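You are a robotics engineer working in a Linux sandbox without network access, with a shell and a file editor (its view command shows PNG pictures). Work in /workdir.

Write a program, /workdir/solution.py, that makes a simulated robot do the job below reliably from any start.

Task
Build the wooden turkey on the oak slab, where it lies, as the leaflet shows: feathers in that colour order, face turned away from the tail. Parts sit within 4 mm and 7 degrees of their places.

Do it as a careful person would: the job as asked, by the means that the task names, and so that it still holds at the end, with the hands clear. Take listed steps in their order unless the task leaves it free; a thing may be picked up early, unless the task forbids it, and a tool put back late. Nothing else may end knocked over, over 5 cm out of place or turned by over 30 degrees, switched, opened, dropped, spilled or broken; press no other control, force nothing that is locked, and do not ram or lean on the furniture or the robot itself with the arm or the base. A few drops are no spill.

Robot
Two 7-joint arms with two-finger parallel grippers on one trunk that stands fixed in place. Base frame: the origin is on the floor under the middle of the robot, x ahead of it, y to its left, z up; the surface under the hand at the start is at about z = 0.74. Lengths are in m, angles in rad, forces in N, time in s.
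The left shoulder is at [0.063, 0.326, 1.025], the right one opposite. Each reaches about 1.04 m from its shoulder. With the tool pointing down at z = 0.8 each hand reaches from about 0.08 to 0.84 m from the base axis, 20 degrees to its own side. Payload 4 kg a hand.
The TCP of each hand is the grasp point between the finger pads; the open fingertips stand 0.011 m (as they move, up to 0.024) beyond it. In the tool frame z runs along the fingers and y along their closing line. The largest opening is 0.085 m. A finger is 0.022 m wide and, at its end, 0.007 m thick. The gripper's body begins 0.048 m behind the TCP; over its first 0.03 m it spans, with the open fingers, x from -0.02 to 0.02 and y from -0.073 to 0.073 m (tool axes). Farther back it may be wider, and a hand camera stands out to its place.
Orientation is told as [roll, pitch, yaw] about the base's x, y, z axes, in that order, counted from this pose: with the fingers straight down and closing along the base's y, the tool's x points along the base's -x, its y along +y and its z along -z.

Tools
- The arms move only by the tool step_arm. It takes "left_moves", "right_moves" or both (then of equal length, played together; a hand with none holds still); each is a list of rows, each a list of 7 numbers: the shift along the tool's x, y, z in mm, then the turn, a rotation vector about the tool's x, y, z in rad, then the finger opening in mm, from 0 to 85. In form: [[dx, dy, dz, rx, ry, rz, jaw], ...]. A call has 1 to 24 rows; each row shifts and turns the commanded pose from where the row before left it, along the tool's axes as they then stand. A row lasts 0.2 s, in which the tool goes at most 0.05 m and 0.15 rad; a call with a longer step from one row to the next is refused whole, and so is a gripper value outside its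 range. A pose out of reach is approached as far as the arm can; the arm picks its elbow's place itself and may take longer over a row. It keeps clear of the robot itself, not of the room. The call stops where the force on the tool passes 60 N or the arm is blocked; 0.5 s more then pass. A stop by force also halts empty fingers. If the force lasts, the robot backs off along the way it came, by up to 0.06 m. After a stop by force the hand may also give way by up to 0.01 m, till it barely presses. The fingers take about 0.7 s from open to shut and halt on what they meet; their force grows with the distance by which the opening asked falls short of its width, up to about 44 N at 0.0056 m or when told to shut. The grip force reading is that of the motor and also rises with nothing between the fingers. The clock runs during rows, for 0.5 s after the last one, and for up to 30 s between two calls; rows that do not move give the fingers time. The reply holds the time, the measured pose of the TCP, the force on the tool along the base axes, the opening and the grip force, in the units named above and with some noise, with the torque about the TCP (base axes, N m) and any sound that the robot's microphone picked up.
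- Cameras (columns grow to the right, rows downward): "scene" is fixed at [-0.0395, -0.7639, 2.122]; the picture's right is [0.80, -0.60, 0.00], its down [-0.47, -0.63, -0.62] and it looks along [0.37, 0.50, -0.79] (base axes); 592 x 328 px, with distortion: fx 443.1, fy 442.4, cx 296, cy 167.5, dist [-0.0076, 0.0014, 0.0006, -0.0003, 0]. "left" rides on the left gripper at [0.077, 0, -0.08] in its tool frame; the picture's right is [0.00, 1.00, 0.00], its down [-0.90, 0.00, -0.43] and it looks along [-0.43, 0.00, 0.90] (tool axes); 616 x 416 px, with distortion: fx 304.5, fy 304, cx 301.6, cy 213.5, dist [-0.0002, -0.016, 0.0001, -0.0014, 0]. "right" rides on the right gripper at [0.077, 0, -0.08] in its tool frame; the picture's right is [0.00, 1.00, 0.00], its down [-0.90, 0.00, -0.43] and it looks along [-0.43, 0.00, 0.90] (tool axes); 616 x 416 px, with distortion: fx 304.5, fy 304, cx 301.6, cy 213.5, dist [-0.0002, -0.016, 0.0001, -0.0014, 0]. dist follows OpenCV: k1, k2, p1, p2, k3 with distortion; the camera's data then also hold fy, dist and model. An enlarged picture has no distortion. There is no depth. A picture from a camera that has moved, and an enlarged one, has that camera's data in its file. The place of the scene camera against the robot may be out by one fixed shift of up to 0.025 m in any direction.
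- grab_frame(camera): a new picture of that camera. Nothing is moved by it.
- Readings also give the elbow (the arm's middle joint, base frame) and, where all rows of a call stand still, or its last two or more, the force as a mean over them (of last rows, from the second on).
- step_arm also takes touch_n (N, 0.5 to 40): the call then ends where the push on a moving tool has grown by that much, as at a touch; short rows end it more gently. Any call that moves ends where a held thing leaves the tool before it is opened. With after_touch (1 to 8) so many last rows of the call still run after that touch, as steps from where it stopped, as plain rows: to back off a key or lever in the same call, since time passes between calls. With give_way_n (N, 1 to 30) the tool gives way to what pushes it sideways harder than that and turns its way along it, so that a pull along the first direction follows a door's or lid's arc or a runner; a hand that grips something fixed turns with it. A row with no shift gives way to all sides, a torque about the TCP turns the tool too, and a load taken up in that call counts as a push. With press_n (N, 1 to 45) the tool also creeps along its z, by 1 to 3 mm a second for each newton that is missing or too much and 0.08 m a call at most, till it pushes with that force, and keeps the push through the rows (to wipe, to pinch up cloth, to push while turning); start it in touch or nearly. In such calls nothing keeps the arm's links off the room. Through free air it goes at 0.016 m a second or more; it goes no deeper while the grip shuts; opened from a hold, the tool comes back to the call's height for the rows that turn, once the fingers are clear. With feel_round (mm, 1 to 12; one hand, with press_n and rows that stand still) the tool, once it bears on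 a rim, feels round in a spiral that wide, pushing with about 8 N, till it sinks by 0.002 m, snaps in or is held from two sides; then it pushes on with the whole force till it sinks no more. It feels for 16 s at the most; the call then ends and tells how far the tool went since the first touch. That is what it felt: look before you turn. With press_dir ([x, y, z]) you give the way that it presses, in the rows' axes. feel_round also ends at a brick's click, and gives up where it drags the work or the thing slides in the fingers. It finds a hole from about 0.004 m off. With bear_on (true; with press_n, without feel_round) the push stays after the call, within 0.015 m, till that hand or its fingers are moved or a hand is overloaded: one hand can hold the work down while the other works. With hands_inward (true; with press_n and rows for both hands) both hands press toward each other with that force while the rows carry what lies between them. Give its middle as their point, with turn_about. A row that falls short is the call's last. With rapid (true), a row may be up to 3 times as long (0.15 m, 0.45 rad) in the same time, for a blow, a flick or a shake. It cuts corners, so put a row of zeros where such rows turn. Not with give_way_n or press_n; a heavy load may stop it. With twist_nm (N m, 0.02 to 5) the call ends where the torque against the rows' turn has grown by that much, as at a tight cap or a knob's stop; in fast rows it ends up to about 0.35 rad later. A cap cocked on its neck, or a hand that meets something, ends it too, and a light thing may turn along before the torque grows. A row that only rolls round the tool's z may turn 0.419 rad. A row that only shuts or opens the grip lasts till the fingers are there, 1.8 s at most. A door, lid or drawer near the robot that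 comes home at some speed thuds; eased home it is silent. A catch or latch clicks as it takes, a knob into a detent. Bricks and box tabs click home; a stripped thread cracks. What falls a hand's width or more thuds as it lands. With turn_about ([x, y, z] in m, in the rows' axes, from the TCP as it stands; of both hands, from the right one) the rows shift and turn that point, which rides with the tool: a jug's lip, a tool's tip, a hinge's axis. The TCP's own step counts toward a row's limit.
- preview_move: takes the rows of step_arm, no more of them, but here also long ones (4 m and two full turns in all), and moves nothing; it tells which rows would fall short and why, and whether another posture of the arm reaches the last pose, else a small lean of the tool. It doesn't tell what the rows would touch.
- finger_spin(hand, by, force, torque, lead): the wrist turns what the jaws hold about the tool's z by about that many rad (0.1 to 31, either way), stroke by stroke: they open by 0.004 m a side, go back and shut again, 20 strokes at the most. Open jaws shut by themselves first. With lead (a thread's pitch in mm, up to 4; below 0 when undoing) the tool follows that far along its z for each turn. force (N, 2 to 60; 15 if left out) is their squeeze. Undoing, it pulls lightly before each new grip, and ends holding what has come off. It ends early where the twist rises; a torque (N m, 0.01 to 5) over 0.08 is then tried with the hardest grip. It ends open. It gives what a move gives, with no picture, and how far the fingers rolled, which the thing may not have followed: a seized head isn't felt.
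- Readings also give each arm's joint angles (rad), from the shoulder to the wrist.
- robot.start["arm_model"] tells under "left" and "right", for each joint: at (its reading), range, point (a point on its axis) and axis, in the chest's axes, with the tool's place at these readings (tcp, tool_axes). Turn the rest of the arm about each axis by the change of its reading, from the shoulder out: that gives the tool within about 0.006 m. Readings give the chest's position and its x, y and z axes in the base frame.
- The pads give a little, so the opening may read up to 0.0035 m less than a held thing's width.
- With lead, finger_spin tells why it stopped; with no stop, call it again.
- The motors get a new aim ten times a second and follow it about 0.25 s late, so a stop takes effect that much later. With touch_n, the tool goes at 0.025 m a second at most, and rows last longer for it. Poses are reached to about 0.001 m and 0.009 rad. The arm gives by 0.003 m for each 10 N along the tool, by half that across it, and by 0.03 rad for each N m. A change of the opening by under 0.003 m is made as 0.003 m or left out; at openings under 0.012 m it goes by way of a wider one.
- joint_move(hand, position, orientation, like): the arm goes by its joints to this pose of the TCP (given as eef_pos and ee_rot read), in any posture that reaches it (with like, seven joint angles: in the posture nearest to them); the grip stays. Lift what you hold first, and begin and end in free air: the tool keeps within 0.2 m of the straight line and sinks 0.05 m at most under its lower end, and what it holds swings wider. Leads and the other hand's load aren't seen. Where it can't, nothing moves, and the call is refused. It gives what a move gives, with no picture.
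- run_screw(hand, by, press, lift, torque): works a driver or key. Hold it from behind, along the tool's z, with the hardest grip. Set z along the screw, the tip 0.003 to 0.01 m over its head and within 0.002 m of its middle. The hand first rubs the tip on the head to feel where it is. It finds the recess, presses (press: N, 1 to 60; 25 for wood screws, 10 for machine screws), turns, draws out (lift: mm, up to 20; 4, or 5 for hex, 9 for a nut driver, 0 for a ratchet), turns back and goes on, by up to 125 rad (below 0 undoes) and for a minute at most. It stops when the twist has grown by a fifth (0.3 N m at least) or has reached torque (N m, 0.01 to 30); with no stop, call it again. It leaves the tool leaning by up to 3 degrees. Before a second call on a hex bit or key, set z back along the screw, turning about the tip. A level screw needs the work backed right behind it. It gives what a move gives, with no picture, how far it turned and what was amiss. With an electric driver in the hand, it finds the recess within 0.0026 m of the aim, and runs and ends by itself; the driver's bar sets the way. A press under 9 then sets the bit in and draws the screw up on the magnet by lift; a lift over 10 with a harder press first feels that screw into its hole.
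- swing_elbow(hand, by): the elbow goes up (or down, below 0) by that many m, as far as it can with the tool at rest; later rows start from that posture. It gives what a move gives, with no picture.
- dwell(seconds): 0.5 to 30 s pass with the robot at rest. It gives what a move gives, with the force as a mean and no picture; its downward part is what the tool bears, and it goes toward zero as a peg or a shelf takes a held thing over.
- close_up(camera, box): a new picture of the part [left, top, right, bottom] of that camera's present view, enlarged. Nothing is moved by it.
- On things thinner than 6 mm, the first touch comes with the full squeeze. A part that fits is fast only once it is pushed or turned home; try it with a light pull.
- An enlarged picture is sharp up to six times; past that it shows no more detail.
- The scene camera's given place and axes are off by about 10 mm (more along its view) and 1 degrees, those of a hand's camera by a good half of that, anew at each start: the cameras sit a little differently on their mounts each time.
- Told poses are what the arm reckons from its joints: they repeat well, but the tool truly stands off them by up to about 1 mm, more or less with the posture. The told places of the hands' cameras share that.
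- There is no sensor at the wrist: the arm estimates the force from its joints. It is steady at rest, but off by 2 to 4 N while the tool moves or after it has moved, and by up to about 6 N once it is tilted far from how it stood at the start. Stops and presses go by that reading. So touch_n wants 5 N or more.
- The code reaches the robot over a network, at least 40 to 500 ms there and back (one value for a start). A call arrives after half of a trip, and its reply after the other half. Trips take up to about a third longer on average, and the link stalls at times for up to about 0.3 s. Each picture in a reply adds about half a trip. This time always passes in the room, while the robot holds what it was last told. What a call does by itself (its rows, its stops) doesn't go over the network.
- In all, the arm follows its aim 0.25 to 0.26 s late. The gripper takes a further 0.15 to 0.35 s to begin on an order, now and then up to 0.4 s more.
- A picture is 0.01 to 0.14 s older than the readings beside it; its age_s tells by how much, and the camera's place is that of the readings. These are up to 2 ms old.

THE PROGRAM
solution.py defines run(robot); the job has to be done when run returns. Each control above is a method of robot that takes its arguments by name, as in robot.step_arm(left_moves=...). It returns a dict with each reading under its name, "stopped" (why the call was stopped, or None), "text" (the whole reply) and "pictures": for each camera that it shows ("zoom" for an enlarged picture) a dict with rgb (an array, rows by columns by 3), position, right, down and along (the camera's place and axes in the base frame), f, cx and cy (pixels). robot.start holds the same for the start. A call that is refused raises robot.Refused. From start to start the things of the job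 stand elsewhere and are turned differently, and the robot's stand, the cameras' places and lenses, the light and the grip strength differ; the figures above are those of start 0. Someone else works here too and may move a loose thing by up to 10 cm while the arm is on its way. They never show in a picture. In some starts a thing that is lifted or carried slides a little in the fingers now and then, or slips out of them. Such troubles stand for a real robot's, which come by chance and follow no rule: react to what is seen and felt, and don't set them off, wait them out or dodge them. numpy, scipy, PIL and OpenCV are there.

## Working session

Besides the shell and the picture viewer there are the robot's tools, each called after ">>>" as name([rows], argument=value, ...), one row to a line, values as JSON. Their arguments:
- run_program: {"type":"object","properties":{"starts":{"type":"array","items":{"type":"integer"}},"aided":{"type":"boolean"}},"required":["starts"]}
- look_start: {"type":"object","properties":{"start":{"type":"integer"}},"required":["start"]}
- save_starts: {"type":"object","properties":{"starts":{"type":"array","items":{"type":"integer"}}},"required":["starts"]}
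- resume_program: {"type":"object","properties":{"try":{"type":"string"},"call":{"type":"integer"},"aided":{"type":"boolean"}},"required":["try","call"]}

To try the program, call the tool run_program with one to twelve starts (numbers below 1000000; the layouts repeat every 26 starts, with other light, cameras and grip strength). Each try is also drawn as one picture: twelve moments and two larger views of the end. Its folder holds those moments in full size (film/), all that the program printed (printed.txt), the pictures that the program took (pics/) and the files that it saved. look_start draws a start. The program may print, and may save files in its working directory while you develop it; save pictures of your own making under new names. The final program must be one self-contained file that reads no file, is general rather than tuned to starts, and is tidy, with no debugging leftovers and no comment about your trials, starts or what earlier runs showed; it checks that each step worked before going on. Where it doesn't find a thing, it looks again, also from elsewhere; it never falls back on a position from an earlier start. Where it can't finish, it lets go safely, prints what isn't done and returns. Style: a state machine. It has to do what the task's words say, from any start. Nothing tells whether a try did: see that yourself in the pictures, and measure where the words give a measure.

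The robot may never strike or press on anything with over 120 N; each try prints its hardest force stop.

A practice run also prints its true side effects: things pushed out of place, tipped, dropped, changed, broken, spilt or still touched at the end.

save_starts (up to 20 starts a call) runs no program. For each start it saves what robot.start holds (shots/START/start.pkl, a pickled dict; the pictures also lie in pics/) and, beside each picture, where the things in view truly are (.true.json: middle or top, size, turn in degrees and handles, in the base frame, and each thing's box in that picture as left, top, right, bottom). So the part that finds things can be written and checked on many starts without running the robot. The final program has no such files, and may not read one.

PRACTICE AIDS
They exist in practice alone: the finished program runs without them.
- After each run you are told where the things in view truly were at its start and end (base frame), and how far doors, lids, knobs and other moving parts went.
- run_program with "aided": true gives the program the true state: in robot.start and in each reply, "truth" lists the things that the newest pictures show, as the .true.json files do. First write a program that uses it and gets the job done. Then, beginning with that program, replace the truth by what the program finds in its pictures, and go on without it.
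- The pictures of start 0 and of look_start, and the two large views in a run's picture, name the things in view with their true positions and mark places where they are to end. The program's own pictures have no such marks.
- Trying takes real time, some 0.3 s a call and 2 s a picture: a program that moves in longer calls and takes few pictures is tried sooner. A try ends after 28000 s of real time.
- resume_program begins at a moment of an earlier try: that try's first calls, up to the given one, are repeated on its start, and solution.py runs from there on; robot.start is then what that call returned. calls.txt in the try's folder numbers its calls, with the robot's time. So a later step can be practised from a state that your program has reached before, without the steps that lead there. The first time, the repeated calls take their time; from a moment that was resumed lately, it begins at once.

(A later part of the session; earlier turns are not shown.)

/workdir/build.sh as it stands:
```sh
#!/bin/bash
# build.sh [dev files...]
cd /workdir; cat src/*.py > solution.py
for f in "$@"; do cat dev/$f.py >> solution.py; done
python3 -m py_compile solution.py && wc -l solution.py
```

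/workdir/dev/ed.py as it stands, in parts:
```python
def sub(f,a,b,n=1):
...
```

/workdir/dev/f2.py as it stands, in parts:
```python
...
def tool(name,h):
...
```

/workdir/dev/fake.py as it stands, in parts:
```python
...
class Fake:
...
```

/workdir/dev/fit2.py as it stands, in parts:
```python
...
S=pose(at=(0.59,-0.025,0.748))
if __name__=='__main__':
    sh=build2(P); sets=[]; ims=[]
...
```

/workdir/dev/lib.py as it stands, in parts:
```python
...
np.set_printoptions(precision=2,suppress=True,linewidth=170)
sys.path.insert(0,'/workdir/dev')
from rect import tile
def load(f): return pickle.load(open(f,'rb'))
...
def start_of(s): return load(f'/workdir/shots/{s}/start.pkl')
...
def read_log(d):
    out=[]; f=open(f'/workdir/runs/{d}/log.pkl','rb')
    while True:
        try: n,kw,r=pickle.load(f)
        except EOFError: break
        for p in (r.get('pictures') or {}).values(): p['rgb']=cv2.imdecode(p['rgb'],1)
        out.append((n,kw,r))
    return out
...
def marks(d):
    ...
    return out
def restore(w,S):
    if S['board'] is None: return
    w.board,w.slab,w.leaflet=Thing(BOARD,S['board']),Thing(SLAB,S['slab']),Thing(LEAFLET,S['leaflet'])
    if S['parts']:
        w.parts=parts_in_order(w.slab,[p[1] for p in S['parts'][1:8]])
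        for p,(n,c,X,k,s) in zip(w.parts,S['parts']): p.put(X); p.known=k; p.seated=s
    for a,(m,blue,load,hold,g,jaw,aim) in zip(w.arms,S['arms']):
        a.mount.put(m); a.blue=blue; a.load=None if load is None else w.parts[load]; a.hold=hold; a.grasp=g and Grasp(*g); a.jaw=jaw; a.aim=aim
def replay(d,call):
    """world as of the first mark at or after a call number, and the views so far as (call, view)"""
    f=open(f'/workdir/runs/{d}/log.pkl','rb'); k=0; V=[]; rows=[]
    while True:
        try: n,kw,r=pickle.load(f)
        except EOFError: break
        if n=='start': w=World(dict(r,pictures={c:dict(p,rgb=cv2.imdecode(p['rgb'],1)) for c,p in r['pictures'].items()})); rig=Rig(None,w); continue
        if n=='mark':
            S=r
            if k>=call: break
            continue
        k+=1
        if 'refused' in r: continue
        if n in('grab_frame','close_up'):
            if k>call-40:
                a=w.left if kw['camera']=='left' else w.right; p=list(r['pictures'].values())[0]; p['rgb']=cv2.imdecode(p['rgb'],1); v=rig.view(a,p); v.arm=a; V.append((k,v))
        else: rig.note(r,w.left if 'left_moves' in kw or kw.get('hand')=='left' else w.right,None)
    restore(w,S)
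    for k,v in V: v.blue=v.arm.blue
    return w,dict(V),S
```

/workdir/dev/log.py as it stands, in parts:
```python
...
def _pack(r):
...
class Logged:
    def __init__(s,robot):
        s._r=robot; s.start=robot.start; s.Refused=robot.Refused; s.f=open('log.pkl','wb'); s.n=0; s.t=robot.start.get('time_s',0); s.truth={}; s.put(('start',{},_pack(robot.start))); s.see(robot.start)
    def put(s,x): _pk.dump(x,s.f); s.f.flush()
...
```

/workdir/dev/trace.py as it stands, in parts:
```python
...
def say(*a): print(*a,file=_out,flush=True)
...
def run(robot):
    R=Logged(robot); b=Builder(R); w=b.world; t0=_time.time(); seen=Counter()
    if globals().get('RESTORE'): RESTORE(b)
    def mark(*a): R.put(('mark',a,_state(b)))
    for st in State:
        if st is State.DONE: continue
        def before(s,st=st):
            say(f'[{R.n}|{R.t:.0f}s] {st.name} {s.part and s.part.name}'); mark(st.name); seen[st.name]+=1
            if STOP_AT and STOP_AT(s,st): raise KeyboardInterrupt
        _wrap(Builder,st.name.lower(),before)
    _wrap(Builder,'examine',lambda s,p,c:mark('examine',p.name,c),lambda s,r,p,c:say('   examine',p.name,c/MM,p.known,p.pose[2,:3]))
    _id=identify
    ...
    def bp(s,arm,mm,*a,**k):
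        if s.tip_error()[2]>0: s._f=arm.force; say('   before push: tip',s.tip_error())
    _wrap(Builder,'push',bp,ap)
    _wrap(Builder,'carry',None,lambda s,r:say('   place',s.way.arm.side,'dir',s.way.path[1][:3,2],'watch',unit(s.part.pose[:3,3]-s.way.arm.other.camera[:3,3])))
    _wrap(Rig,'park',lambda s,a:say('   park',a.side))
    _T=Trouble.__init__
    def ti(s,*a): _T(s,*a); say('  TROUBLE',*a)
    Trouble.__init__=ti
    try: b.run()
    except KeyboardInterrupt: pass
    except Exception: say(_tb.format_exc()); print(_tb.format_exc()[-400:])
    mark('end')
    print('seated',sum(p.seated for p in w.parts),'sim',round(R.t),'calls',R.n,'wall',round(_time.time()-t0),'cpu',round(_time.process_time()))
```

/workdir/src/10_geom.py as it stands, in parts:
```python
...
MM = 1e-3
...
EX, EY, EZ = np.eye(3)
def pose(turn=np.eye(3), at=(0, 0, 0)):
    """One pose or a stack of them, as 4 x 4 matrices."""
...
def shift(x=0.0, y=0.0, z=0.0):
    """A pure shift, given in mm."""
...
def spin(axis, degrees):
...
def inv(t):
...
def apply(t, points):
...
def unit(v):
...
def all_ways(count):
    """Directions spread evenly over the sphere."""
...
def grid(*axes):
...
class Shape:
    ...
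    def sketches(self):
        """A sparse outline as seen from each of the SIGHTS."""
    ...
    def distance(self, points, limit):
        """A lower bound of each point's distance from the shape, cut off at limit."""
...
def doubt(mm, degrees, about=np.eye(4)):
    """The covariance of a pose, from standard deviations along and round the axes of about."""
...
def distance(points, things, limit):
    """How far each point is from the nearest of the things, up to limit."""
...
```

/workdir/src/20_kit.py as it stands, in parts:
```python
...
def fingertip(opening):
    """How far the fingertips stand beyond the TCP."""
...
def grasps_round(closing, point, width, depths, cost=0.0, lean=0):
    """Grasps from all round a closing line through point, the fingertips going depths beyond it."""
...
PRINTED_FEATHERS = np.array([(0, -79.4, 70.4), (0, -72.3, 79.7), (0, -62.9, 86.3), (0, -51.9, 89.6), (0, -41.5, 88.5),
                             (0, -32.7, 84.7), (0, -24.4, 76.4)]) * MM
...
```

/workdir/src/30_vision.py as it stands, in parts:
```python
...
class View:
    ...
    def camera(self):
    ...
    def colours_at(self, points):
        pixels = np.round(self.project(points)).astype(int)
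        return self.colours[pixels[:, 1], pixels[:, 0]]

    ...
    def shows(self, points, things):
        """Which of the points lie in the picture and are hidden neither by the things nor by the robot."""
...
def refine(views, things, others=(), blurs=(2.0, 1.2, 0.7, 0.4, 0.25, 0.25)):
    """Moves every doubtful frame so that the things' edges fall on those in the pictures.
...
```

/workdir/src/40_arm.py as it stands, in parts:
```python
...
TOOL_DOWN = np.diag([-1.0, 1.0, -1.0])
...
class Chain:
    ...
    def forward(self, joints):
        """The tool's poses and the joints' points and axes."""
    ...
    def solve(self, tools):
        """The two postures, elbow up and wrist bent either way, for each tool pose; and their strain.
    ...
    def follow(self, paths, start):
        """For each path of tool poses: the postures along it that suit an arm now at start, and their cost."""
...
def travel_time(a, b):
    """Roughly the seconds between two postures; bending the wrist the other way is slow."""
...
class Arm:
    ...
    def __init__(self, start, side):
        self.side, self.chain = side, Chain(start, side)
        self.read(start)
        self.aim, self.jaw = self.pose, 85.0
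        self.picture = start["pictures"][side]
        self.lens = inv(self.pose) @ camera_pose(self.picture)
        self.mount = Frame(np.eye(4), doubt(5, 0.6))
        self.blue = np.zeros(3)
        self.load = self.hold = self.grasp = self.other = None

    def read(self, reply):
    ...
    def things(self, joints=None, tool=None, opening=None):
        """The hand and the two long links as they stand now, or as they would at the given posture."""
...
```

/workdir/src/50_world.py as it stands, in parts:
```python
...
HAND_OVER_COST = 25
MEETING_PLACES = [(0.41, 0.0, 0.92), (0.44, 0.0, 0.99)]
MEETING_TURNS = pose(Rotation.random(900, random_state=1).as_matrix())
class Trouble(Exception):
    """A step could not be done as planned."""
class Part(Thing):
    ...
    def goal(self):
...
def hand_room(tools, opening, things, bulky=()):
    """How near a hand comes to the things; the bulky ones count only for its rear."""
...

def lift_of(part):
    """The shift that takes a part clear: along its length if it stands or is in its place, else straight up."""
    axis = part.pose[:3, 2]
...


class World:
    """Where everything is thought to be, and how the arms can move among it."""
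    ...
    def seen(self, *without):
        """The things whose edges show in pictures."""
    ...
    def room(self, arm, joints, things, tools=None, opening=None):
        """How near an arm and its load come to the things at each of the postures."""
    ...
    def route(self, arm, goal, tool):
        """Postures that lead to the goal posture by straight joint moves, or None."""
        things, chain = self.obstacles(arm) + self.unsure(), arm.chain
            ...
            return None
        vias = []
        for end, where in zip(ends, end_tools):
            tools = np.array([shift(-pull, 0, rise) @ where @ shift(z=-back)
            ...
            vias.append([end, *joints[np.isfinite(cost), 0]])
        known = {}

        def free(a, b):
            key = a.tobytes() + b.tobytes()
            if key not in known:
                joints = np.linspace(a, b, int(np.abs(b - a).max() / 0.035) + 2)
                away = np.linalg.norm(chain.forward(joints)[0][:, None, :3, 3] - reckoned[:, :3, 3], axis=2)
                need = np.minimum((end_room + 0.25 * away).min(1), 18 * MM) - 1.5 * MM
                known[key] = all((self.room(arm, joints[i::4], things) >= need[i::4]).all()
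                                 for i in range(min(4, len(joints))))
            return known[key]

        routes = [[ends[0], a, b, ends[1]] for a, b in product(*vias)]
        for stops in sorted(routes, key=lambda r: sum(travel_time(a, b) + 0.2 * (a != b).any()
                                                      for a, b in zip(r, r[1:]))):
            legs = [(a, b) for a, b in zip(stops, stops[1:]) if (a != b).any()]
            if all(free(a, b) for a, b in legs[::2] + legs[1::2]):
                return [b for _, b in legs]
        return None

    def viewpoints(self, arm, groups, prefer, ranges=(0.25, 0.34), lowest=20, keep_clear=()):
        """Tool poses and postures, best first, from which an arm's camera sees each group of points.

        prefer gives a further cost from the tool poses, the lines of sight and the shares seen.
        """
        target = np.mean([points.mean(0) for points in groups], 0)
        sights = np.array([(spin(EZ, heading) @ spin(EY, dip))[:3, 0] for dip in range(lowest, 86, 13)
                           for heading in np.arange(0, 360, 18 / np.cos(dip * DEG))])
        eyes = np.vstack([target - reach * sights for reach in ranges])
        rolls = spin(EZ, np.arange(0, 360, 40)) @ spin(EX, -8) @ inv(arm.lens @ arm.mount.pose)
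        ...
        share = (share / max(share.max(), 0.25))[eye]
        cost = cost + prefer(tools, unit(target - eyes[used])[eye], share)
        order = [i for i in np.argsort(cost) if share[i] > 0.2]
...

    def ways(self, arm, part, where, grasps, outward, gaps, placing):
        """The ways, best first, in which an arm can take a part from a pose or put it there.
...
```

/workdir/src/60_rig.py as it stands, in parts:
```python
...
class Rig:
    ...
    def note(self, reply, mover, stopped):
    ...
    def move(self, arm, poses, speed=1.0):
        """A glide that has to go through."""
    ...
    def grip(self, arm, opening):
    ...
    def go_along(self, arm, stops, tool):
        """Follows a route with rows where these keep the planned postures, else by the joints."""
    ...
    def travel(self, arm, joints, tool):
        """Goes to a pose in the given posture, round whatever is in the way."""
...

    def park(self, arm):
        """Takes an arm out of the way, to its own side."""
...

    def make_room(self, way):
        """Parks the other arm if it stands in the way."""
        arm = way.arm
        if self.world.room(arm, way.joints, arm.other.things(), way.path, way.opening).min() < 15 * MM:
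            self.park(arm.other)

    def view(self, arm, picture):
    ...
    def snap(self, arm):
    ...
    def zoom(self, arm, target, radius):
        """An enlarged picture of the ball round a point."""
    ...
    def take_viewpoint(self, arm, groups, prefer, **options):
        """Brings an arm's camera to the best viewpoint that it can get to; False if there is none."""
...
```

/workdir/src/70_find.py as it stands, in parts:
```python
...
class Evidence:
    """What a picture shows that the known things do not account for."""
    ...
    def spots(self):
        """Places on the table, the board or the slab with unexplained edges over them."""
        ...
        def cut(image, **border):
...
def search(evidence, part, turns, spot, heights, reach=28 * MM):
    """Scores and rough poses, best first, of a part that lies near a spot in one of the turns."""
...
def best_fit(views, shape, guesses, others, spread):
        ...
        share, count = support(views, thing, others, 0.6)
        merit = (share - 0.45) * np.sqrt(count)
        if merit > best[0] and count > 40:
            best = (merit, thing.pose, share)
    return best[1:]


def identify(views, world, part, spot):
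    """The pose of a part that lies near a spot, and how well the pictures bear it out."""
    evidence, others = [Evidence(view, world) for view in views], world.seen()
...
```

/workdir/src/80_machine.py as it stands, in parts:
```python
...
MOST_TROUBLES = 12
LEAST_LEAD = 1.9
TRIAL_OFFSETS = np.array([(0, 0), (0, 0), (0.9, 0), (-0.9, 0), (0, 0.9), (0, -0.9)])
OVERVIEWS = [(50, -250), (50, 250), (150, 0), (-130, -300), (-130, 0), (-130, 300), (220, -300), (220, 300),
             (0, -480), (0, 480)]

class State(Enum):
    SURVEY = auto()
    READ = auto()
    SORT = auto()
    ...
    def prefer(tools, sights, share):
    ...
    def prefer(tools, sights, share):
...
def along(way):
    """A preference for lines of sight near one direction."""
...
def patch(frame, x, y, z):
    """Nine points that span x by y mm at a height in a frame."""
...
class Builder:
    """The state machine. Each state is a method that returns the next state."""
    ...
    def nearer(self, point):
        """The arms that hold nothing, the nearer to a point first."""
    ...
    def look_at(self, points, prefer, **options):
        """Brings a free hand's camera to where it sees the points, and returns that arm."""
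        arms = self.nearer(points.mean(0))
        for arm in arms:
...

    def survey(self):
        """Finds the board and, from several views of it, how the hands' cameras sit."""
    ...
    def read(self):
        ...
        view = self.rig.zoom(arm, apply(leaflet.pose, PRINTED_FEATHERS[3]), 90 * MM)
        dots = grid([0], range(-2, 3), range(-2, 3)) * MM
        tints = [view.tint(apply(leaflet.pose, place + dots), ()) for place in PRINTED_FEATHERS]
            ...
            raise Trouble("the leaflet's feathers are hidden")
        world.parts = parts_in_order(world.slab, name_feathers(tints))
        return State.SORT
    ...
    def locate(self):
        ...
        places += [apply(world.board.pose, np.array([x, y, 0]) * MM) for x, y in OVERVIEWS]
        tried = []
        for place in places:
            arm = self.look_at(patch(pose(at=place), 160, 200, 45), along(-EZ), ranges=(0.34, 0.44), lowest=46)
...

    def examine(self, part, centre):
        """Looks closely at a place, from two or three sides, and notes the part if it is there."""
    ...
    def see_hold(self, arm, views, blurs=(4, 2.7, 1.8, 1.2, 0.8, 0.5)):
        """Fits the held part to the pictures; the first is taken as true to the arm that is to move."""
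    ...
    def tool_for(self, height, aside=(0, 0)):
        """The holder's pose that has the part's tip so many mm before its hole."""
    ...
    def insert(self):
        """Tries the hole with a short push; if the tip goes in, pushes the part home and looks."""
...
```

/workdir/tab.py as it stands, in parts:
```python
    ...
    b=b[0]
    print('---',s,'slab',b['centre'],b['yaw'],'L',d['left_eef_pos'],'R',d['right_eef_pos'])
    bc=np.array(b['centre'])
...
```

```bash
cd /workdir && PYTHONPATH=dev python3 - <<'E'
from ed import *
cut('50_world.py','        vias = []\n','    def viewpoints(','''        known = {}

        def free(a, b):
            key = a.tobytes() + b.tobytes()
            if key not in known:
                joints = np.linspace(a, b, int(np.abs(b - a).max() / 0.035) + 2)
                away = np.linalg.norm(chain.forward(joints)[0][:, None, :3, 3] - reckoned[:, :3, 3], axis=2)
                need = np.minimum((end_room + 0.25 * away).min(1), 18 * MM) - 1.5 * MM
                known[key] = all((self.room(arm, joints[i::4], things) >= need[i::4]).all()
                                 for i in range(min(4, len(joints))))
            return known[key]

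        for moves in DETOURS:
            vias = []
            for end, where in zip(ends, end_tools):
                tools = np.array([shift(*move[:3]) @ where @ shift(z=-move[3]) for move in moves])
                joints, cost = chain.follow(tools[:, None], end)
                vias.append([end, *joints[np.isfinite(cost), 0]])
            routes = sorted(([ends[0], a, b, ends[1]] for a, b in product(*vias)), key=route_time)
            limit = len(known) + 250
            for stops in routes:
                legs = [(a, b) for a, b in zip(stops, stops[1:]) if (a != b).any()]
                if all(free(a, b) for a, b in legs[::2] + legs[1::2]):
                    return [b for _, b in legs]
                if len(known) > limit:
                    break
        return None

''')
sub('50_world.py','MEETING_PLACES','''DETOURS = [list(product((0, -90), [0], (0, 60, 140, 220), (0, 70)))[1:],
           list(product((-60, -180), (-150, 0, 150), (-40, 90, 200), (30, 130)))]
MEETING_PLACES''')
sub('50_world.py','def lift_of','''def route_time(stops):
    return sum(travel_time(a, b) + 0.2 * (a != b).any() for a, b in zip(stops, stops[1:]))


def lift_of''')
cut('60_rig.py','    def park(self','    def make_room','''    def park(self, arm, insist=True):
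        """Takes an arm out of the way, to its own side."""
        tools = np.array([pose(TOOL_DOWN, (0.4, arm.sign * y, 1.03)) @ spin(EZ, roll)
                          for y in (0.42, 0.55) for roll in range(0, 360, 30)])
        joints, cost = arm.chain.follow(tools[:, None], arm.joints)
        for i in np.argsort(cost)[:3]:
            stops = self.world.route(arm, joints[i, 0], tools[i])
            if stops is not None:
                return self.go_along(arm, stops, tools[i]) if stops else None
        if not insist:
            raise Trouble("the arms cannot get out of each other's way")
        self.park(arm.other, False)
        return self.park(arm, False)

    def keep_side(self, arm, point, distance):
        """Parks an arm unless its hand is that far to its own side of a point."""
        if (arm.pose[1, 3] - point[1]) * arm.sign < distance and arm.pose[1, 3] * arm.sign < 0.4:
            self.park(arm)

''')
sub('60_rig.py','''        if self.world.room(arm, way.joints, arm.other''','''        self.keep_side(arm.other, way.path[1, :3, 3], -0.02)
        if self.world.room(arm, way.joints, arm.other''')
sub('40_arm.py','        self.read(start)\n','        self.sign = np.sign(self.chain.shoulder[1])\n        self.read(start)\n')
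sub('50_world.py','''        cost = cost + prefer(''','''        crossed = (arm.other.pose[1, 3] - tools[:, 1, 3]) * arm.sign + 0.05
        cost = cost + 40 * np.maximum(crossed, 0) + prefer(''')
cut('80_machine.py','        arms = self.nearer(points.mean(0))','    def survey','''        for arm in self.nearer(points.mean(0)):
            self.rig.keep_side(arm.other, points.mean(0), 0.25)
            if self.rig.take_viewpoint(arm, [points], prefer, **options):
                return arm
        raise Trouble("no place to look from")

''')
cut('80_machine.py','        dots = grid([0], range(-2, 3)','        world.parts = parts_in_order','''        refine([view], [leaflet], blurs=(4, 3, 2, 1, 0.6))
        dots = PRINTED_FEATHERS[:, None] + grid([0], range(-2, 3), range(-2, 3)) * MM
        trials = apply(leaflet.pose, dots + grid([0], range(-4, 5), range(-4, 5))[:, None, None] * MM)
        if not view.shows(trials.reshape(-1, 3), ()).all():
            raise Trouble("the leaflet's feathers are hidden")
        colours = view.colours_at(trials)
        tints = np.median(colours[colours[..., 2].mean((1, 2)).argmin()], axis=1)
''')
sub('30_vision.py','return self.colours[pixels[:, 1], pixels[:, 0]]','return self.colours[pixels[..., 1], pixels[..., 0]]')
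cut('80_machine.py','        tried = []\n        for place in places','    def examine','''        leads, tried = [], []

        def follow_up(least, count):
            for score, part, centre in sorted(leads, key=lambda lead: -lead[0]):
                taken = [other.centre for other in missing if other.known] + [at for p, at in tried if p is part]
                fresh = not part.known and all(np.linalg.norm(centre - at) > 35 * MM for at in taken)
                if score > least and fresh and count:
                    tried.append((part, centre))
                    self.examine(part, centre)
                    count -= 1
            return all(part.known for part in missing)

        for i, place in enumerate(places):
            arm = self.look_at(patch(pose(at=place), 160, 200, 45), along(-EZ), ranges=(0.34, 0.44), lowest=46)
            evidence = Evidence(self.rig.snap(arm), world)
            for part, spot in product([part for part in missing if not part.known], evidence.spots()):
                scores, poses = search([evidence], part, part.kind.resting, spot, (0, 14))
                leads.append((scores[0], part, apply(poses[0], part.shape.centre)))
            if follow_up(STRONG_LEAD, len(missing) + 1) or (i % 3 == 2 and follow_up(WEAK_LEAD, 2)):
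                return State.CHOOSE
        if follow_up(0, 6):
            return State.CHOOSE
        raise Trouble("not found: " + ", ".join(part.name for part in missing if not part.known))

''')
sub('80_machine.py','LEAST_LEAD = 1.9\n','STRONG_LEAD, WEAK_LEAD = 3.0, 1.9\n')
cut('80_machine.py','OVERVIEWS = ','\n\nclass State','''OVERVIEWS = [(70, -240), (-150, -200), (150, 0), (50, 250), (220, -300), (0, -480), (-150, 200), (220, 300), (0, 480)]
''')
cut('70_find.py','        merit = (share - 0.45)','def identify','''        merit = (share - 0.45) * np.sqrt(count)
        buried = np.mean(distance(apply(thing.pose, shape.core), others, MM) < -MM)
        if merit > best[0] and count > 1.2 * len(shape.sketches[0]) and buried < 0.25:
            best = (merit, thing.pose, share)
    return best[1:]


''')
E
cat > /tmp/d4.py <<'E'
import sys; sys.path.insert(0,'/workdir/dev')
from fitd import *
for d in sorted(glob.glob('/workdir/runs/009_*')):
    d=os.path.basename(d); M=marks(d); end=M[-1][1]
    if not all(p[3] for p in end['parts']): continue
    n=[int(l[1:].split('|')[0]) for l in open(f'/workdir/runs/{d}/trace.txt') if 'LOCATE' in l][0]
    w,V,S=replay(d,n+1); v=V[min(k for k in V if k>n)]
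    for p in w.parts:
        if p.name in('body','head','hat','pumpkin'): p.known=False
    e=Evidence(v,w); sp=e.spots(); out=d+' '
    for p,q in zip(w.parts,end['parts']):
        if not p.known:
            c=apply(q[2],p.shape.centre); R=[search([e],p,p.kind.resting,s,(0,14)) for s in sp]; R=[(a[0],np.linalg.norm((apply(b[0],p.shape.centre)-c)[:2])<0.03) for a,b in R]
            out+=f"{p.name} true {max([a for a,t in R if t],default=0):.1f} false {max([a for a,t in R if not t],default=0):.1f} | "
    print(out)
E
python3 /tmp/d4.py
cat > dev/sim.py <<'E'
"""dry run of the machine on the kinematic stand-in with perfect perception"""
import lib,sys
from fake import *
lib.refine=lambda *a,**k:None; lib.support=lambda *a,**k:(0.9,100); lib.fits_colour=lambda *a:True
lib.View=lambda p,told,*a:type('V',(),dict(told=told))
def dry(d,verbose=1,edit=None,only=None):
    s=int(d.split('start')[1]); S=marks(d)[-1][1]; R=Fake(start_of(s%26)); b=Builder(R); w=b.world; restore(w,S)
    for a in w.arms: a.aim=a.pose; a.jaw=85.
    if edit: edit(w)
    take=b.take
    def tk(way,tool): R.arms[way.arm.side].width=way.grasp.width; take(way,tool); log.append(f"{way.arm.side[0].upper()}w{way.grasp.width}z{way.grasp.tool[2,3]/MM:.0f}c{way.grasp.cost:.1f}t{np.degrees(np.arccos(-tool[2,2])):.0f}")
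    b.take=tk; st=State.CHOOSE; log=[]; t0=time.time(); last=None; tl=0
    def flush():
        if log and verbose: print(f'  {last.name}:',*log,f'{R.t-tl:.0f}s')
    while st not in(State.DONE,State.INSPECT):
        try:
            if st is State.INSERT: a=b.holder; b.rig.move(a,[b.tool_for(-b.part.kind.travel)]); st=State.RELEASE; log.append(f"-> t{np.degrees(np.arccos(-a.pose[2,2])):.0f} watch{unit(b.part.pose[:3,3]-a.other.camera[:3,3]).round(1)}")
            if st is State.PICK and only and not any(k in b.part.name for k in only): b.part.pose=b.part.goal; b.part.seated=True; st=State.CHOOSE
            st=getattr(b,st.name.lower())()
        except Trouble as e:
            log.append(f'TROUBLE {st.name} {e}'); b.part.pose=b.part.goal; b.part.seated=b.part.known=True
            for a in w.arms: a.load=None; R.arms[a.side].width=0
            st=State.CHOOSE
        if b.part is not last: flush(); log=[]; last=b.part; tl=R.t
        if len(log)>8: log.append('LOOP'); flush(); return
    print(d,'sim',round(R.t),'joint moves',R.jm,'cpu',round(time.time()-t0))
if __name__=='__main__':
    for d in sys.argv[1].split(','): dry(d,only=sys.argv[2].split(',') if len(sys.argv)>2 else None)
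E
cd dev && time python3 sim.py 009_start1
```

```text
009_start1 body true 5.8 false 1.9 | pumpkin true 2.6 false 1.1 | head true 4.7 false 2.9 | hat true 0.0 false 2.5 | 
009_start10 body true 0.0 false 2.6 | pumpkin true 4.0 false 2.1 | head true 3.0 false 2.0 | hat true 4.0 false 2.4 | 
009_start13 body true 0.0 false 2.1 | pumpkin true 3.9 false 2.0 | head true 3.7 false 2.2 | hat true 4.2 false 2.2 | 
009_start17 body true 2.6 false 3.2 | pumpkin true 3.2 false 1.2 | head true 2.6 false 2.5 | hat true 1.8 false 2.3 | 
009_start19 body true 5.3 false 2.4 | pumpkin true 3.9 false 2.1 | head true 3.8 false 2.4 | hat true 3.9 false 2.0 | 
009_start2 body true 4.0 false 2.3 | pumpkin true 4.0 false 1.2 | head true 4.2 false 2.4 | hat true 2.3 false 2.2 | 
009_start22 body true 5.5 false 3.1 | pumpkin true 3.9 false 1.6 | head true 4.8 false 2.2 | hat true 3.1 false 2.6 | 
009_start6 body true 4.5 false 3.3 | pumpkin true 4.0 false 1.9 | head true 4.7 false 2.7 | hat true 4.0 false 2.3 | 
  tail: Rw20z110c0.0t0 -> t0 watch[-0.4 -0.6 -0.6] 30s
  red feather: Rw6z91c0.2t15 -> t75 watch[-0.1 -0.6 -0.8] 30s
  orange feather: Rw6z91c0.0t0 -> t40 watch[-0.2 -0.7 -0.7] 30s
  yellow feather: Rw6z91c0.2t15 -> t35 watch[-0.  -0.9 -0.5] 28s
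  green feather: Lw6z91c0.2t15 -> t15 watch[ 0.6  0.  -0.8] 28s
  yellow feather: Lw6z91c0.0t0 -> t20 watch[ 0.6  0.  -0.8] 22s
  orange feather: Lw6z91c0.0t0 -> t40 watch[ 0.6  0.1 -0.8] 21s
  red feather: Lw6z91c0.0t0 -> t60 watch[ 0.6  0.1 -0.8] 21s
  body: Rw36z80c0.2t15 Lw36z26c1.8t93 Rw36z80c0.2t87 Lw36z26c1.8t93 Rw36z80c0.2t87 Lw36z26c1.8t93 Rw36z80c0.2t87 Lw36z26c1.8t93 Rw36z80c0.2t87 LOOP 136s
real	0m35.259s
user	0m55.308s
sys	0m1.996s
```

```bash
cd /workdir && cat > /tmp/p1.py <<'E'
import sys; sys.path.insert(0,'/workdir/dev')
from lib import *
d='009_start19'; S=marks(d)[-1][1]; w=World(start_of(19)); restore(w,S)
for p in w.parts[:8]: p.pose=p.goal; p.seated=True
body=w.parts[8]; things=w.things(body); names=['trunk','room','stop','leaf','board','slab']+[p.name.split()[0][:4] for p in w.parts if p is not body]
for side in (1,-1):
  for zc in (33,43,53,63):
    out=[]
    for ang in range(60,96,5):
        best=None
        for flip in (0,180):
          for depth in (-18,):
            above = pose(np.column_stack([np.cross(EZ, EX), EX, -EZ]))
            T=body.goal@shift(0,0,zc)@spin(EX,side*ang)@above@shift(z=depth-fingertip(36))@spin(EZ,flip)
            P=np.array([T,T@shift(z=-25),T@shift(z=-55)]); Q=np.array([shift(z=20)@T,shift(z=39)@T,shift(z=25)@T])
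            r=[(min(hand_room(P,46,[t]).min(),hand_room(Q[[0,2]],36,[t]).min())/MM,n) for t,n in zip(things,names)]; r=min(r)
            a=w.left if T[1,2]<0 else w.right; st=a.chain.solve(T[None])[1].min()
            if best is None or r[0]>best[0]: best=(r[0],r[1],st)
        out.append(f'{ang}:{best[0]:.0f}{best[1]}/{best[2]:.0f}')
    print(a.side,zc,' '.join(out))
E
python3 /tmp/p1.py
```

```text
right 33 60:-4red/0 65:-4red/0 70:-3tail/0 75:-2red/0 80:-5board/0 85:-15board/0 90:-15board/0 95:-35room/0
right 43 60:-4red/0 65:-4red/0 70:-4red/0 75:-2red/0 80:-2red/0 85:-8board/0 90:-15board/0 95:-25room/0
right 53 60:-4red/0 65:-4red/0 70:-4red/0 75:-4red/0 80:-2red/0 85:-2red/0 90:-12board/0 95:-15room/0
right 63 60:-4red/0 65:-4red/0 70:-4red/0 75:-4red/0 80:-4red/0 85:-2red/0 90:-2red/0 95:-14board/0
left 33 60:-4red/0 65:-4red/0 70:-3tail/0 75:-2red/0 80:-4board/0 85:-4board/0 90:-10board/0 95:-35room/0
left 43 60:-4red/0 65:-4red/0 70:-4red/0 75:-2red/0 80:-2red/0 85:-4board/0 90:-5board/0 95:-25room/0
left 53 60:-4red/0 65:-4red/0 70:-4red/0 75:-4red/0 80:-2red/0 85:-2red/0 90:-4board/0 95:-15room/0
left 63 60:-4oran/0 65:-4red/0 70:-4red/0 75:-4red/0 80:-4red/0 85:-2red/0 90:-2red/0 95:-8board/0
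```

```bash
cd /workdir/dev && (timeout 550 python3 sim.py 009_start1,009_start19 pumpkin,wing,head,hat > /tmp/a.txt & timeout 550 python3 sim.py 009_start2,009_start17 tail,pumpkin,wing,head,hat; wait; cat /tmp/a.txt); ls ../runs/00[1-7]*/ | head -40
```

```text
  tail: TROUBLE PICK no way to bring the tail to its place 0s
  pumpkin: Lw40z34c0.5t15 -> t15 watch[ 0.2  0.9 -0.4] 35s
  wing: Rw6z84c1.2t15 -> t80 watch[ 0.1 -0.4 -0.9] 41s
  wing: Lw36z58c3.2t15 -> t66 watch[ 0.8  0.1 -0.6] 31s
  head: TROUBLE PICK no way to bring the head to its place 0s
  hat: Lw28z36c0.5t15 -> t15 watch[-0.4  0.8 -0.4] 32s
009_start2 sim 140 joint moves 5 cpu 133
  tail: Rw20z108c0.2t15 -> t15 watch[-0.4 -0.6 -0.7] 31s
  pumpkin: Rw40z32c0.6t30 -> t30 watch[ 0.5 -0.7 -0.5] 29s
  wing: Rw6z84c1.2t15 -> t80 watch[ 0.5 -0.4 -0.8] 25s
  wing: Lw36z57c3.3t30 -> t69 watch[ 0.8  0.1 -0.6] 46s
  head: TROUBLE PICK no way to bring the head to its place 0s
  hat: Lw28z34c0.6t30 -> t30 watch[-0.1  0.9 -0.4] 32s
009_start17 sim 164 joint moves 4 cpu 140
  pumpkin: Rw40z32c0.6t30 -> t30 watch[ 0.7 -0.5 -0.5] 36s
  wing: Rw6z84c1.2t15 -> t80 watch[ 0.9 -0.1 -0.4] 24s
  wing: Rw36z55c3.5t45 TROUBLE CARRY no free way for the right arm 30s
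  head: TROUBLE PICK no way to bring the head to its place 0s
  hat: Lw28z34c0.6t30 -> t30 watch[-0.4  0.8 -0.4] 28s
009_start1 sim 118 joint moves 7 cpu 156
  pumpkin: Rw40z32c0.6t30 -> t30 watch[ 0.5 -0.7 -0.5] 34s
  wing: Rw6z84c1.2t15 -> t80 watch[ 0.1 -0.3 -0.9] 30s
  wing: Lw36z57c3.3t30 -> t68 watch[ 0.8  0.1 -0.6] 47s
  head: Rw44z59c6.8t13 Lw20z6c4.8t52 Rw41z67c1.5t37 -> t0 watch[-0.3 -0.8 -0.5] 75s
  hat: Lw28z32c0.0t0 -> t0 watch[-0.1  0.9 -0.4] 32s
009_start19 sim 217 joint moves 5 cpu 137
../runs/002_start1/:
pics

../runs/004_start2/:
calls.txt
film
film.png
leaf0_zoom.pkl
leaf0_zoom.png
leaf1_zoom.pkl
leaf1_zoom.png
leaf2_zoom.pkl
leaf2_zoom.png
leaf3_zoom.pkl
leaf3_zoom.png
leaf4_zoom.pkl
leaf4_zoom.png
leaf_right.pkl
leaf_right.png
pics
printed.txt
sc_zoom.pkl
sc_zoom.png
solution.py

../runs/005_start8/:
bodyA.pkl
bodyA_0.pkl
bodyB.pkl
bodyB_0.pkl
bodyC.pkl
bodyC_0.pkl
calls.txt
feathA.pkl
feathA_0.pkl
feathA_1.pkl
feathA_2.pkl
feathB.pkl
feathB_0.pkl
film
```

```bash
cd /workdir && cat > dev/mkrestore.py <<'E'
"""mkrestore.py run call [STATE]: writes dev/restore.py, which puts back the machine's state at the last mark of that call"""
from lib import *
import base64,zlib,inspect
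d,call=sys.argv[1],int(sys.argv[2]); f=open(f'/workdir/runs/{d}/log.pkl','rb'); k=0; last=None
while True:
    try: n,kw,r=pickle.load(f)
    except EOFError: break
    if n=='start':
        st={x:y for x,y in r.items() if x not in('truth','text')}; last=st
        st['pictures']={c:dict(p,rgb=cv2.imdecode(p['rgb'],1).shape) for c,p in r['pictures'].items()}
    elif n=='mark':
        if k==call and (len(sys.argv)<4 or kw[0] in(sys.argv[3],'end') or 'S' not in globals()): S=r
    else:
        k+=1
        if k>call: break
        if 'left_eef_pos' in r: last={x:y for x,y in r.items() if x.startswith(('left_','right_'))}
blob=base64.b64encode(zlib.compress(pickle.dumps((st,last,S)))).decode()
src=open('/workdir/dev/lib.py').read(); src=src[src.index('def restore('):src.index('def replay(')]
open('/workdir/dev/restore.py','w').write(f'''

import base64,zlib
_ST,_LAST,_S=_pk.loads(zlib.decompress(base64.b64decode({blob!r})))
for _p in _ST['pictures'].values(): _p['rgb']=np.zeros(_p['rgb'],np.uint8)
START0=_ST; FIRST={sys.argv[3] if len(sys.argv)>3 else 'CHOOSE'!r}
{src}
def RESTORE(b):
    restore(b.world,_S); b.part=None if _S['part'] is None else b.world.parts[_S['part']]
    for a in b.world.arms: a.read(_LAST)
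''')
E
python3 - <<'E'
s=open('/workdir/dev/log.py').read()
s=s.replace("s.start=robot.start;","s.start=globals().get('START0') or robot.start;").replace("_pack(robot.start)","_pack(s.start)")
open('/workdir/dev/log.py','w').write(s)
s=open('/workdir/dev/trace.py').read()
s=s.replace("    if globals().get('RESTORE'): RESTORE(b)\n","    if globals().get('RESTORE'): RESTORE(b); Builder.survey=lambda s:State[FIRST]\n").replace("try: b.run()","try: EXPERIMENT(b,R,mark) if 'EXPERIMENT' in globals() else b.run()")
open('/workdir/dev/trace.py','w').write(s)
E
cat > dev/exp1.py <<'E'

def EXPERIMENT(b,R,mark):
    w,rig=b.world,b.rig; L,Rt=w.left,w.right
    rig.park(Rt); rig.park(L)
    # gripper portraits
    for roll in (0,90):
        T=pose(TOOL_DOWN,(0.45,0.12,1.0))@spin(EZ,roll); j,c=L.chain.follow(T[None,None],L.joints); rig.travel(L,j[0,0],T)
        c=apply(T,np.array([0,0,-0.07]))
        if roll==0: rig.take_viewpoint(Rt,[c+0.09*all_ways(20)],along(EY),ranges=(0.4,),lowest=0)
        for o in (6,36,85):
            rig.grip(L,o); R.dwell(seconds=0.5); mark('hand',roll,o); rig.zoom(Rt,c,0.115)
    rig.park(L); rig.park(Rt)
    body=b.part=w.parts[8]
    g=grasps_round(EY,(0,0,53),80,(-16,))[11]; g.tool=shift(0,0,53)@pose(TOOL_DOWN)@shift(z=-16-fingertip(80))
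    way=w.ways(Rt,body,body.pose,[g],lift_of(body),(5,),False)[0]; rig.grip(Rt,85); rig.travel(Rt,way.joints[0],way.path[0])
    v=rig.zoom(Rt,body.centre,0.075); v.told.put(v.told.guess); P=body.pose; body.put(P,doubt(2,1.5,pose(at=body.shape.centre))); refine([v],[body],w.seen(),(3,2,1.3,0.8,0.5))
    b.take(way,body.pose@inv(P)@way.path[1])
    for k in range(2):
        b.see_hold(Rt,[rig.zoom(Rt,body.centre,0.075)]); say(Rt.opening)
        if k==0: rig.move(Rt,[shift(z=25)@Rt.aim],0.25)
    for k in range(3):
        r=R.dwell(seconds=10); rig.note(r,Rt,None); b.see_hold(Rt,[rig.zoom(Rt,body.centre,0.075)]); say(Rt.opening,r['right_grip_force'])
    rig.move(Rt,[shift(z=60)@Rt.aim,shift(0,100,60)@Rt.aim,shift(z=60)@Rt.aim],1.0); b.see_hold(Rt,[rig.zoom(Rt,body.centre,0.075)])
E
cd dev && python3 mkrestore.py 009_start1 41 && cd .. && ./build.sh log restore exp1 trace
```

```text
2042 solution.py
```

>>> resume_program(try="009_start1", call=41)

```text
start 1: the program ran to its end; ended at 205 s after 44 calls; force stops 0; side effects: tk body is still touched; picture: runs/010_start1/film.png
truly, at the start (base frame, m): tail holder middle [0.75, -0.335, 0.807], turned -90.0 degrees; red feather middle [0.533, 0.215, 0.804], turned -90.0 degrees; orange feather middle [0.653, 0.095, 0.804], turned -90.0 degrees; yellow feather middle [0.533, 0.155, 0.804], turned -90.0 degrees; green feather middle [0.653, 0.215, 0.804], turned -90.0 degrees; yellow feather middle [0.653, 0.275, 0.804], turned -90.0 degrees; orange feather middle [0.533, 0.095, 0.804], turned -90.0 degrees; red feather middle [0.653, 0.155, 0.804], turned -90.0 degrees; turkey body middle [0.649, -0.506, 0.788], turned -7.0 degrees; turkey wing middle [0.645, -0.31, 0.789],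 turned -90.0 degrees; turkey wing middle [0.645, -0.375, 0.789], turned -90.0 degrees; turkey head middle [0.572, -0.344, 0.759], turned 92.0 degrees; turkey hat middle [0.736, -0.042, 0.762], turned -105.0 degrees; wooden pumpkin middle [0.732, -0.158, 0.768], turned 17.0 degrees; oak slab middle [0.59, -0.075, 0.771], turned -90.0 degrees; turkey board middle [0.635, -0.075, 0.753], turned -90.0 degrees
truly, at the end (base frame, m): tail holder middle [0.75, -0.335, 0.807], turned -90.0 degrees; red feather middle [0.533, 0.215, 0.804], turned -90.0 degrees; orange feather middle [0.653, 0.095, 0.804], turned -90.0 degrees; yellow feather middle [0.533, 0.155, 0.804], turned -90.0 degrees; green feather middle [0.653, 0.215, 0.804], turned -90.0 degrees; yellow feather middle [0.653, 0.275, 0.804], turned -90.0 degrees; orange feather middle [0.533, 0.095, 0.804], turned -90.0 degrees; red feather middle [0.653, 0.155, 0.804], turned -90.0 degrees; turkey body middle [0.648, -0.505, 0.873], turned -8.0 degrees; turkey wing middle [0.645, -0.31, 0.789], turned -90.0 degrees; turkey wing middle [0.645, -0.375, 0.789], turned -90.0 degrees; turkey head middle [0.572, -0.344, 0.759], turned 92.0 degrees; turkey hat middle [0.736, -0.042, 0.762], turned -105.0 degrees; wooden pumpkin middle [0.732, -0.158, 0.768], turned 17.0 degrees
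seated 0 sim 204 calls 44 wall 91 cpu 3
```

```bash
cd /workdir; ls; wc -l src/* dev/*.py; cat build.sh; cat runs/010_start1/trace.txt | tail -40
```

```text
__pycache__
build.sh
dev
mont.py
pics
runs
shots
solution.py
src
src_old
start0
tab.py
v
    19 src/00_head.py
   318 src/10_geom.py
   204 src/20_kit.py
   181 src/30_vision.py
   114 src/40_arm.py
   318 src/50_world.py
   179 src/60_rig.py
   173 src/70_find.py
   418 src/80_machine.py
    87 dev/base0.py
    20 dev/col.py
    65 dev/core.py
    23 dev/data1.py
     5 dev/ed.py
    23 dev/exp1.py
    14 dev/f2.py
    13 dev/f3.py
    35 dev/fake.py
    36 dev/fit1.py
    56 dev/fit2.py
    23 dev/fitd.py
    77 dev/lib.py
    24 dev/log.py
    31 dev/look1.py
    75 dev/look2.py
    45 dev/look3.py
    29 dev/mkrestore.py
    27 dev/rect.py
    18 dev/restore.py
     9 dev/show.py
    28 dev/sim.py
     2 dev/stop1.py
    53 dev/trace.py
  2742 total
#!/bin/bash
# build.sh [dev files...]
cd /workdir; cat src/*.py > solution.py
for f in "$@"; do cat dev/$f.py >> solution.py; done
python3 -m py_compile solution.py && wc -l solution.py
   park right
   park left
   park left
   park right
   take right w80 c0.0 at[ 0.   0.  82.1] z[ 0.  0. -1.] dir [-0.  0. -1.] corr [-0.19 -0.56 -2.08 -0.03  0.01  0.04] open 85
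     opening 79.2 F [-1.6  0.3  1.8] err [ 0.11 -0.16  0.26 -0.24 -0.19  0.34]
   hold True 0.91 moved(tool axes) [ 0.01  1.03 -0.25  0.05  0.1   0.25]
79.2
   hold True 0.91 moved(tool axes) [-0.33  0.57  0.29  0.03 -0.02  0.  ]
78.8
   hold True 0.91 moved(tool axes) [ 0.09 -0.19 -0.38 -0.11 -0.02 -0.  ]
78.8 33.6
   hold True 0.91 moved(tool axes) [-0.01  0.02  0.12  0.01 -0.    0.02]
78.8 34.1
   hold True 0.91 moved(tool axes) [ 0.01  0.   -0.04 -0.01 -0.01 -0.01]
78.8 33.5
   hold True 0.91 moved(tool axes) [-0.16 -0.3   0.57  0.08 -0.03 -0.02]
```

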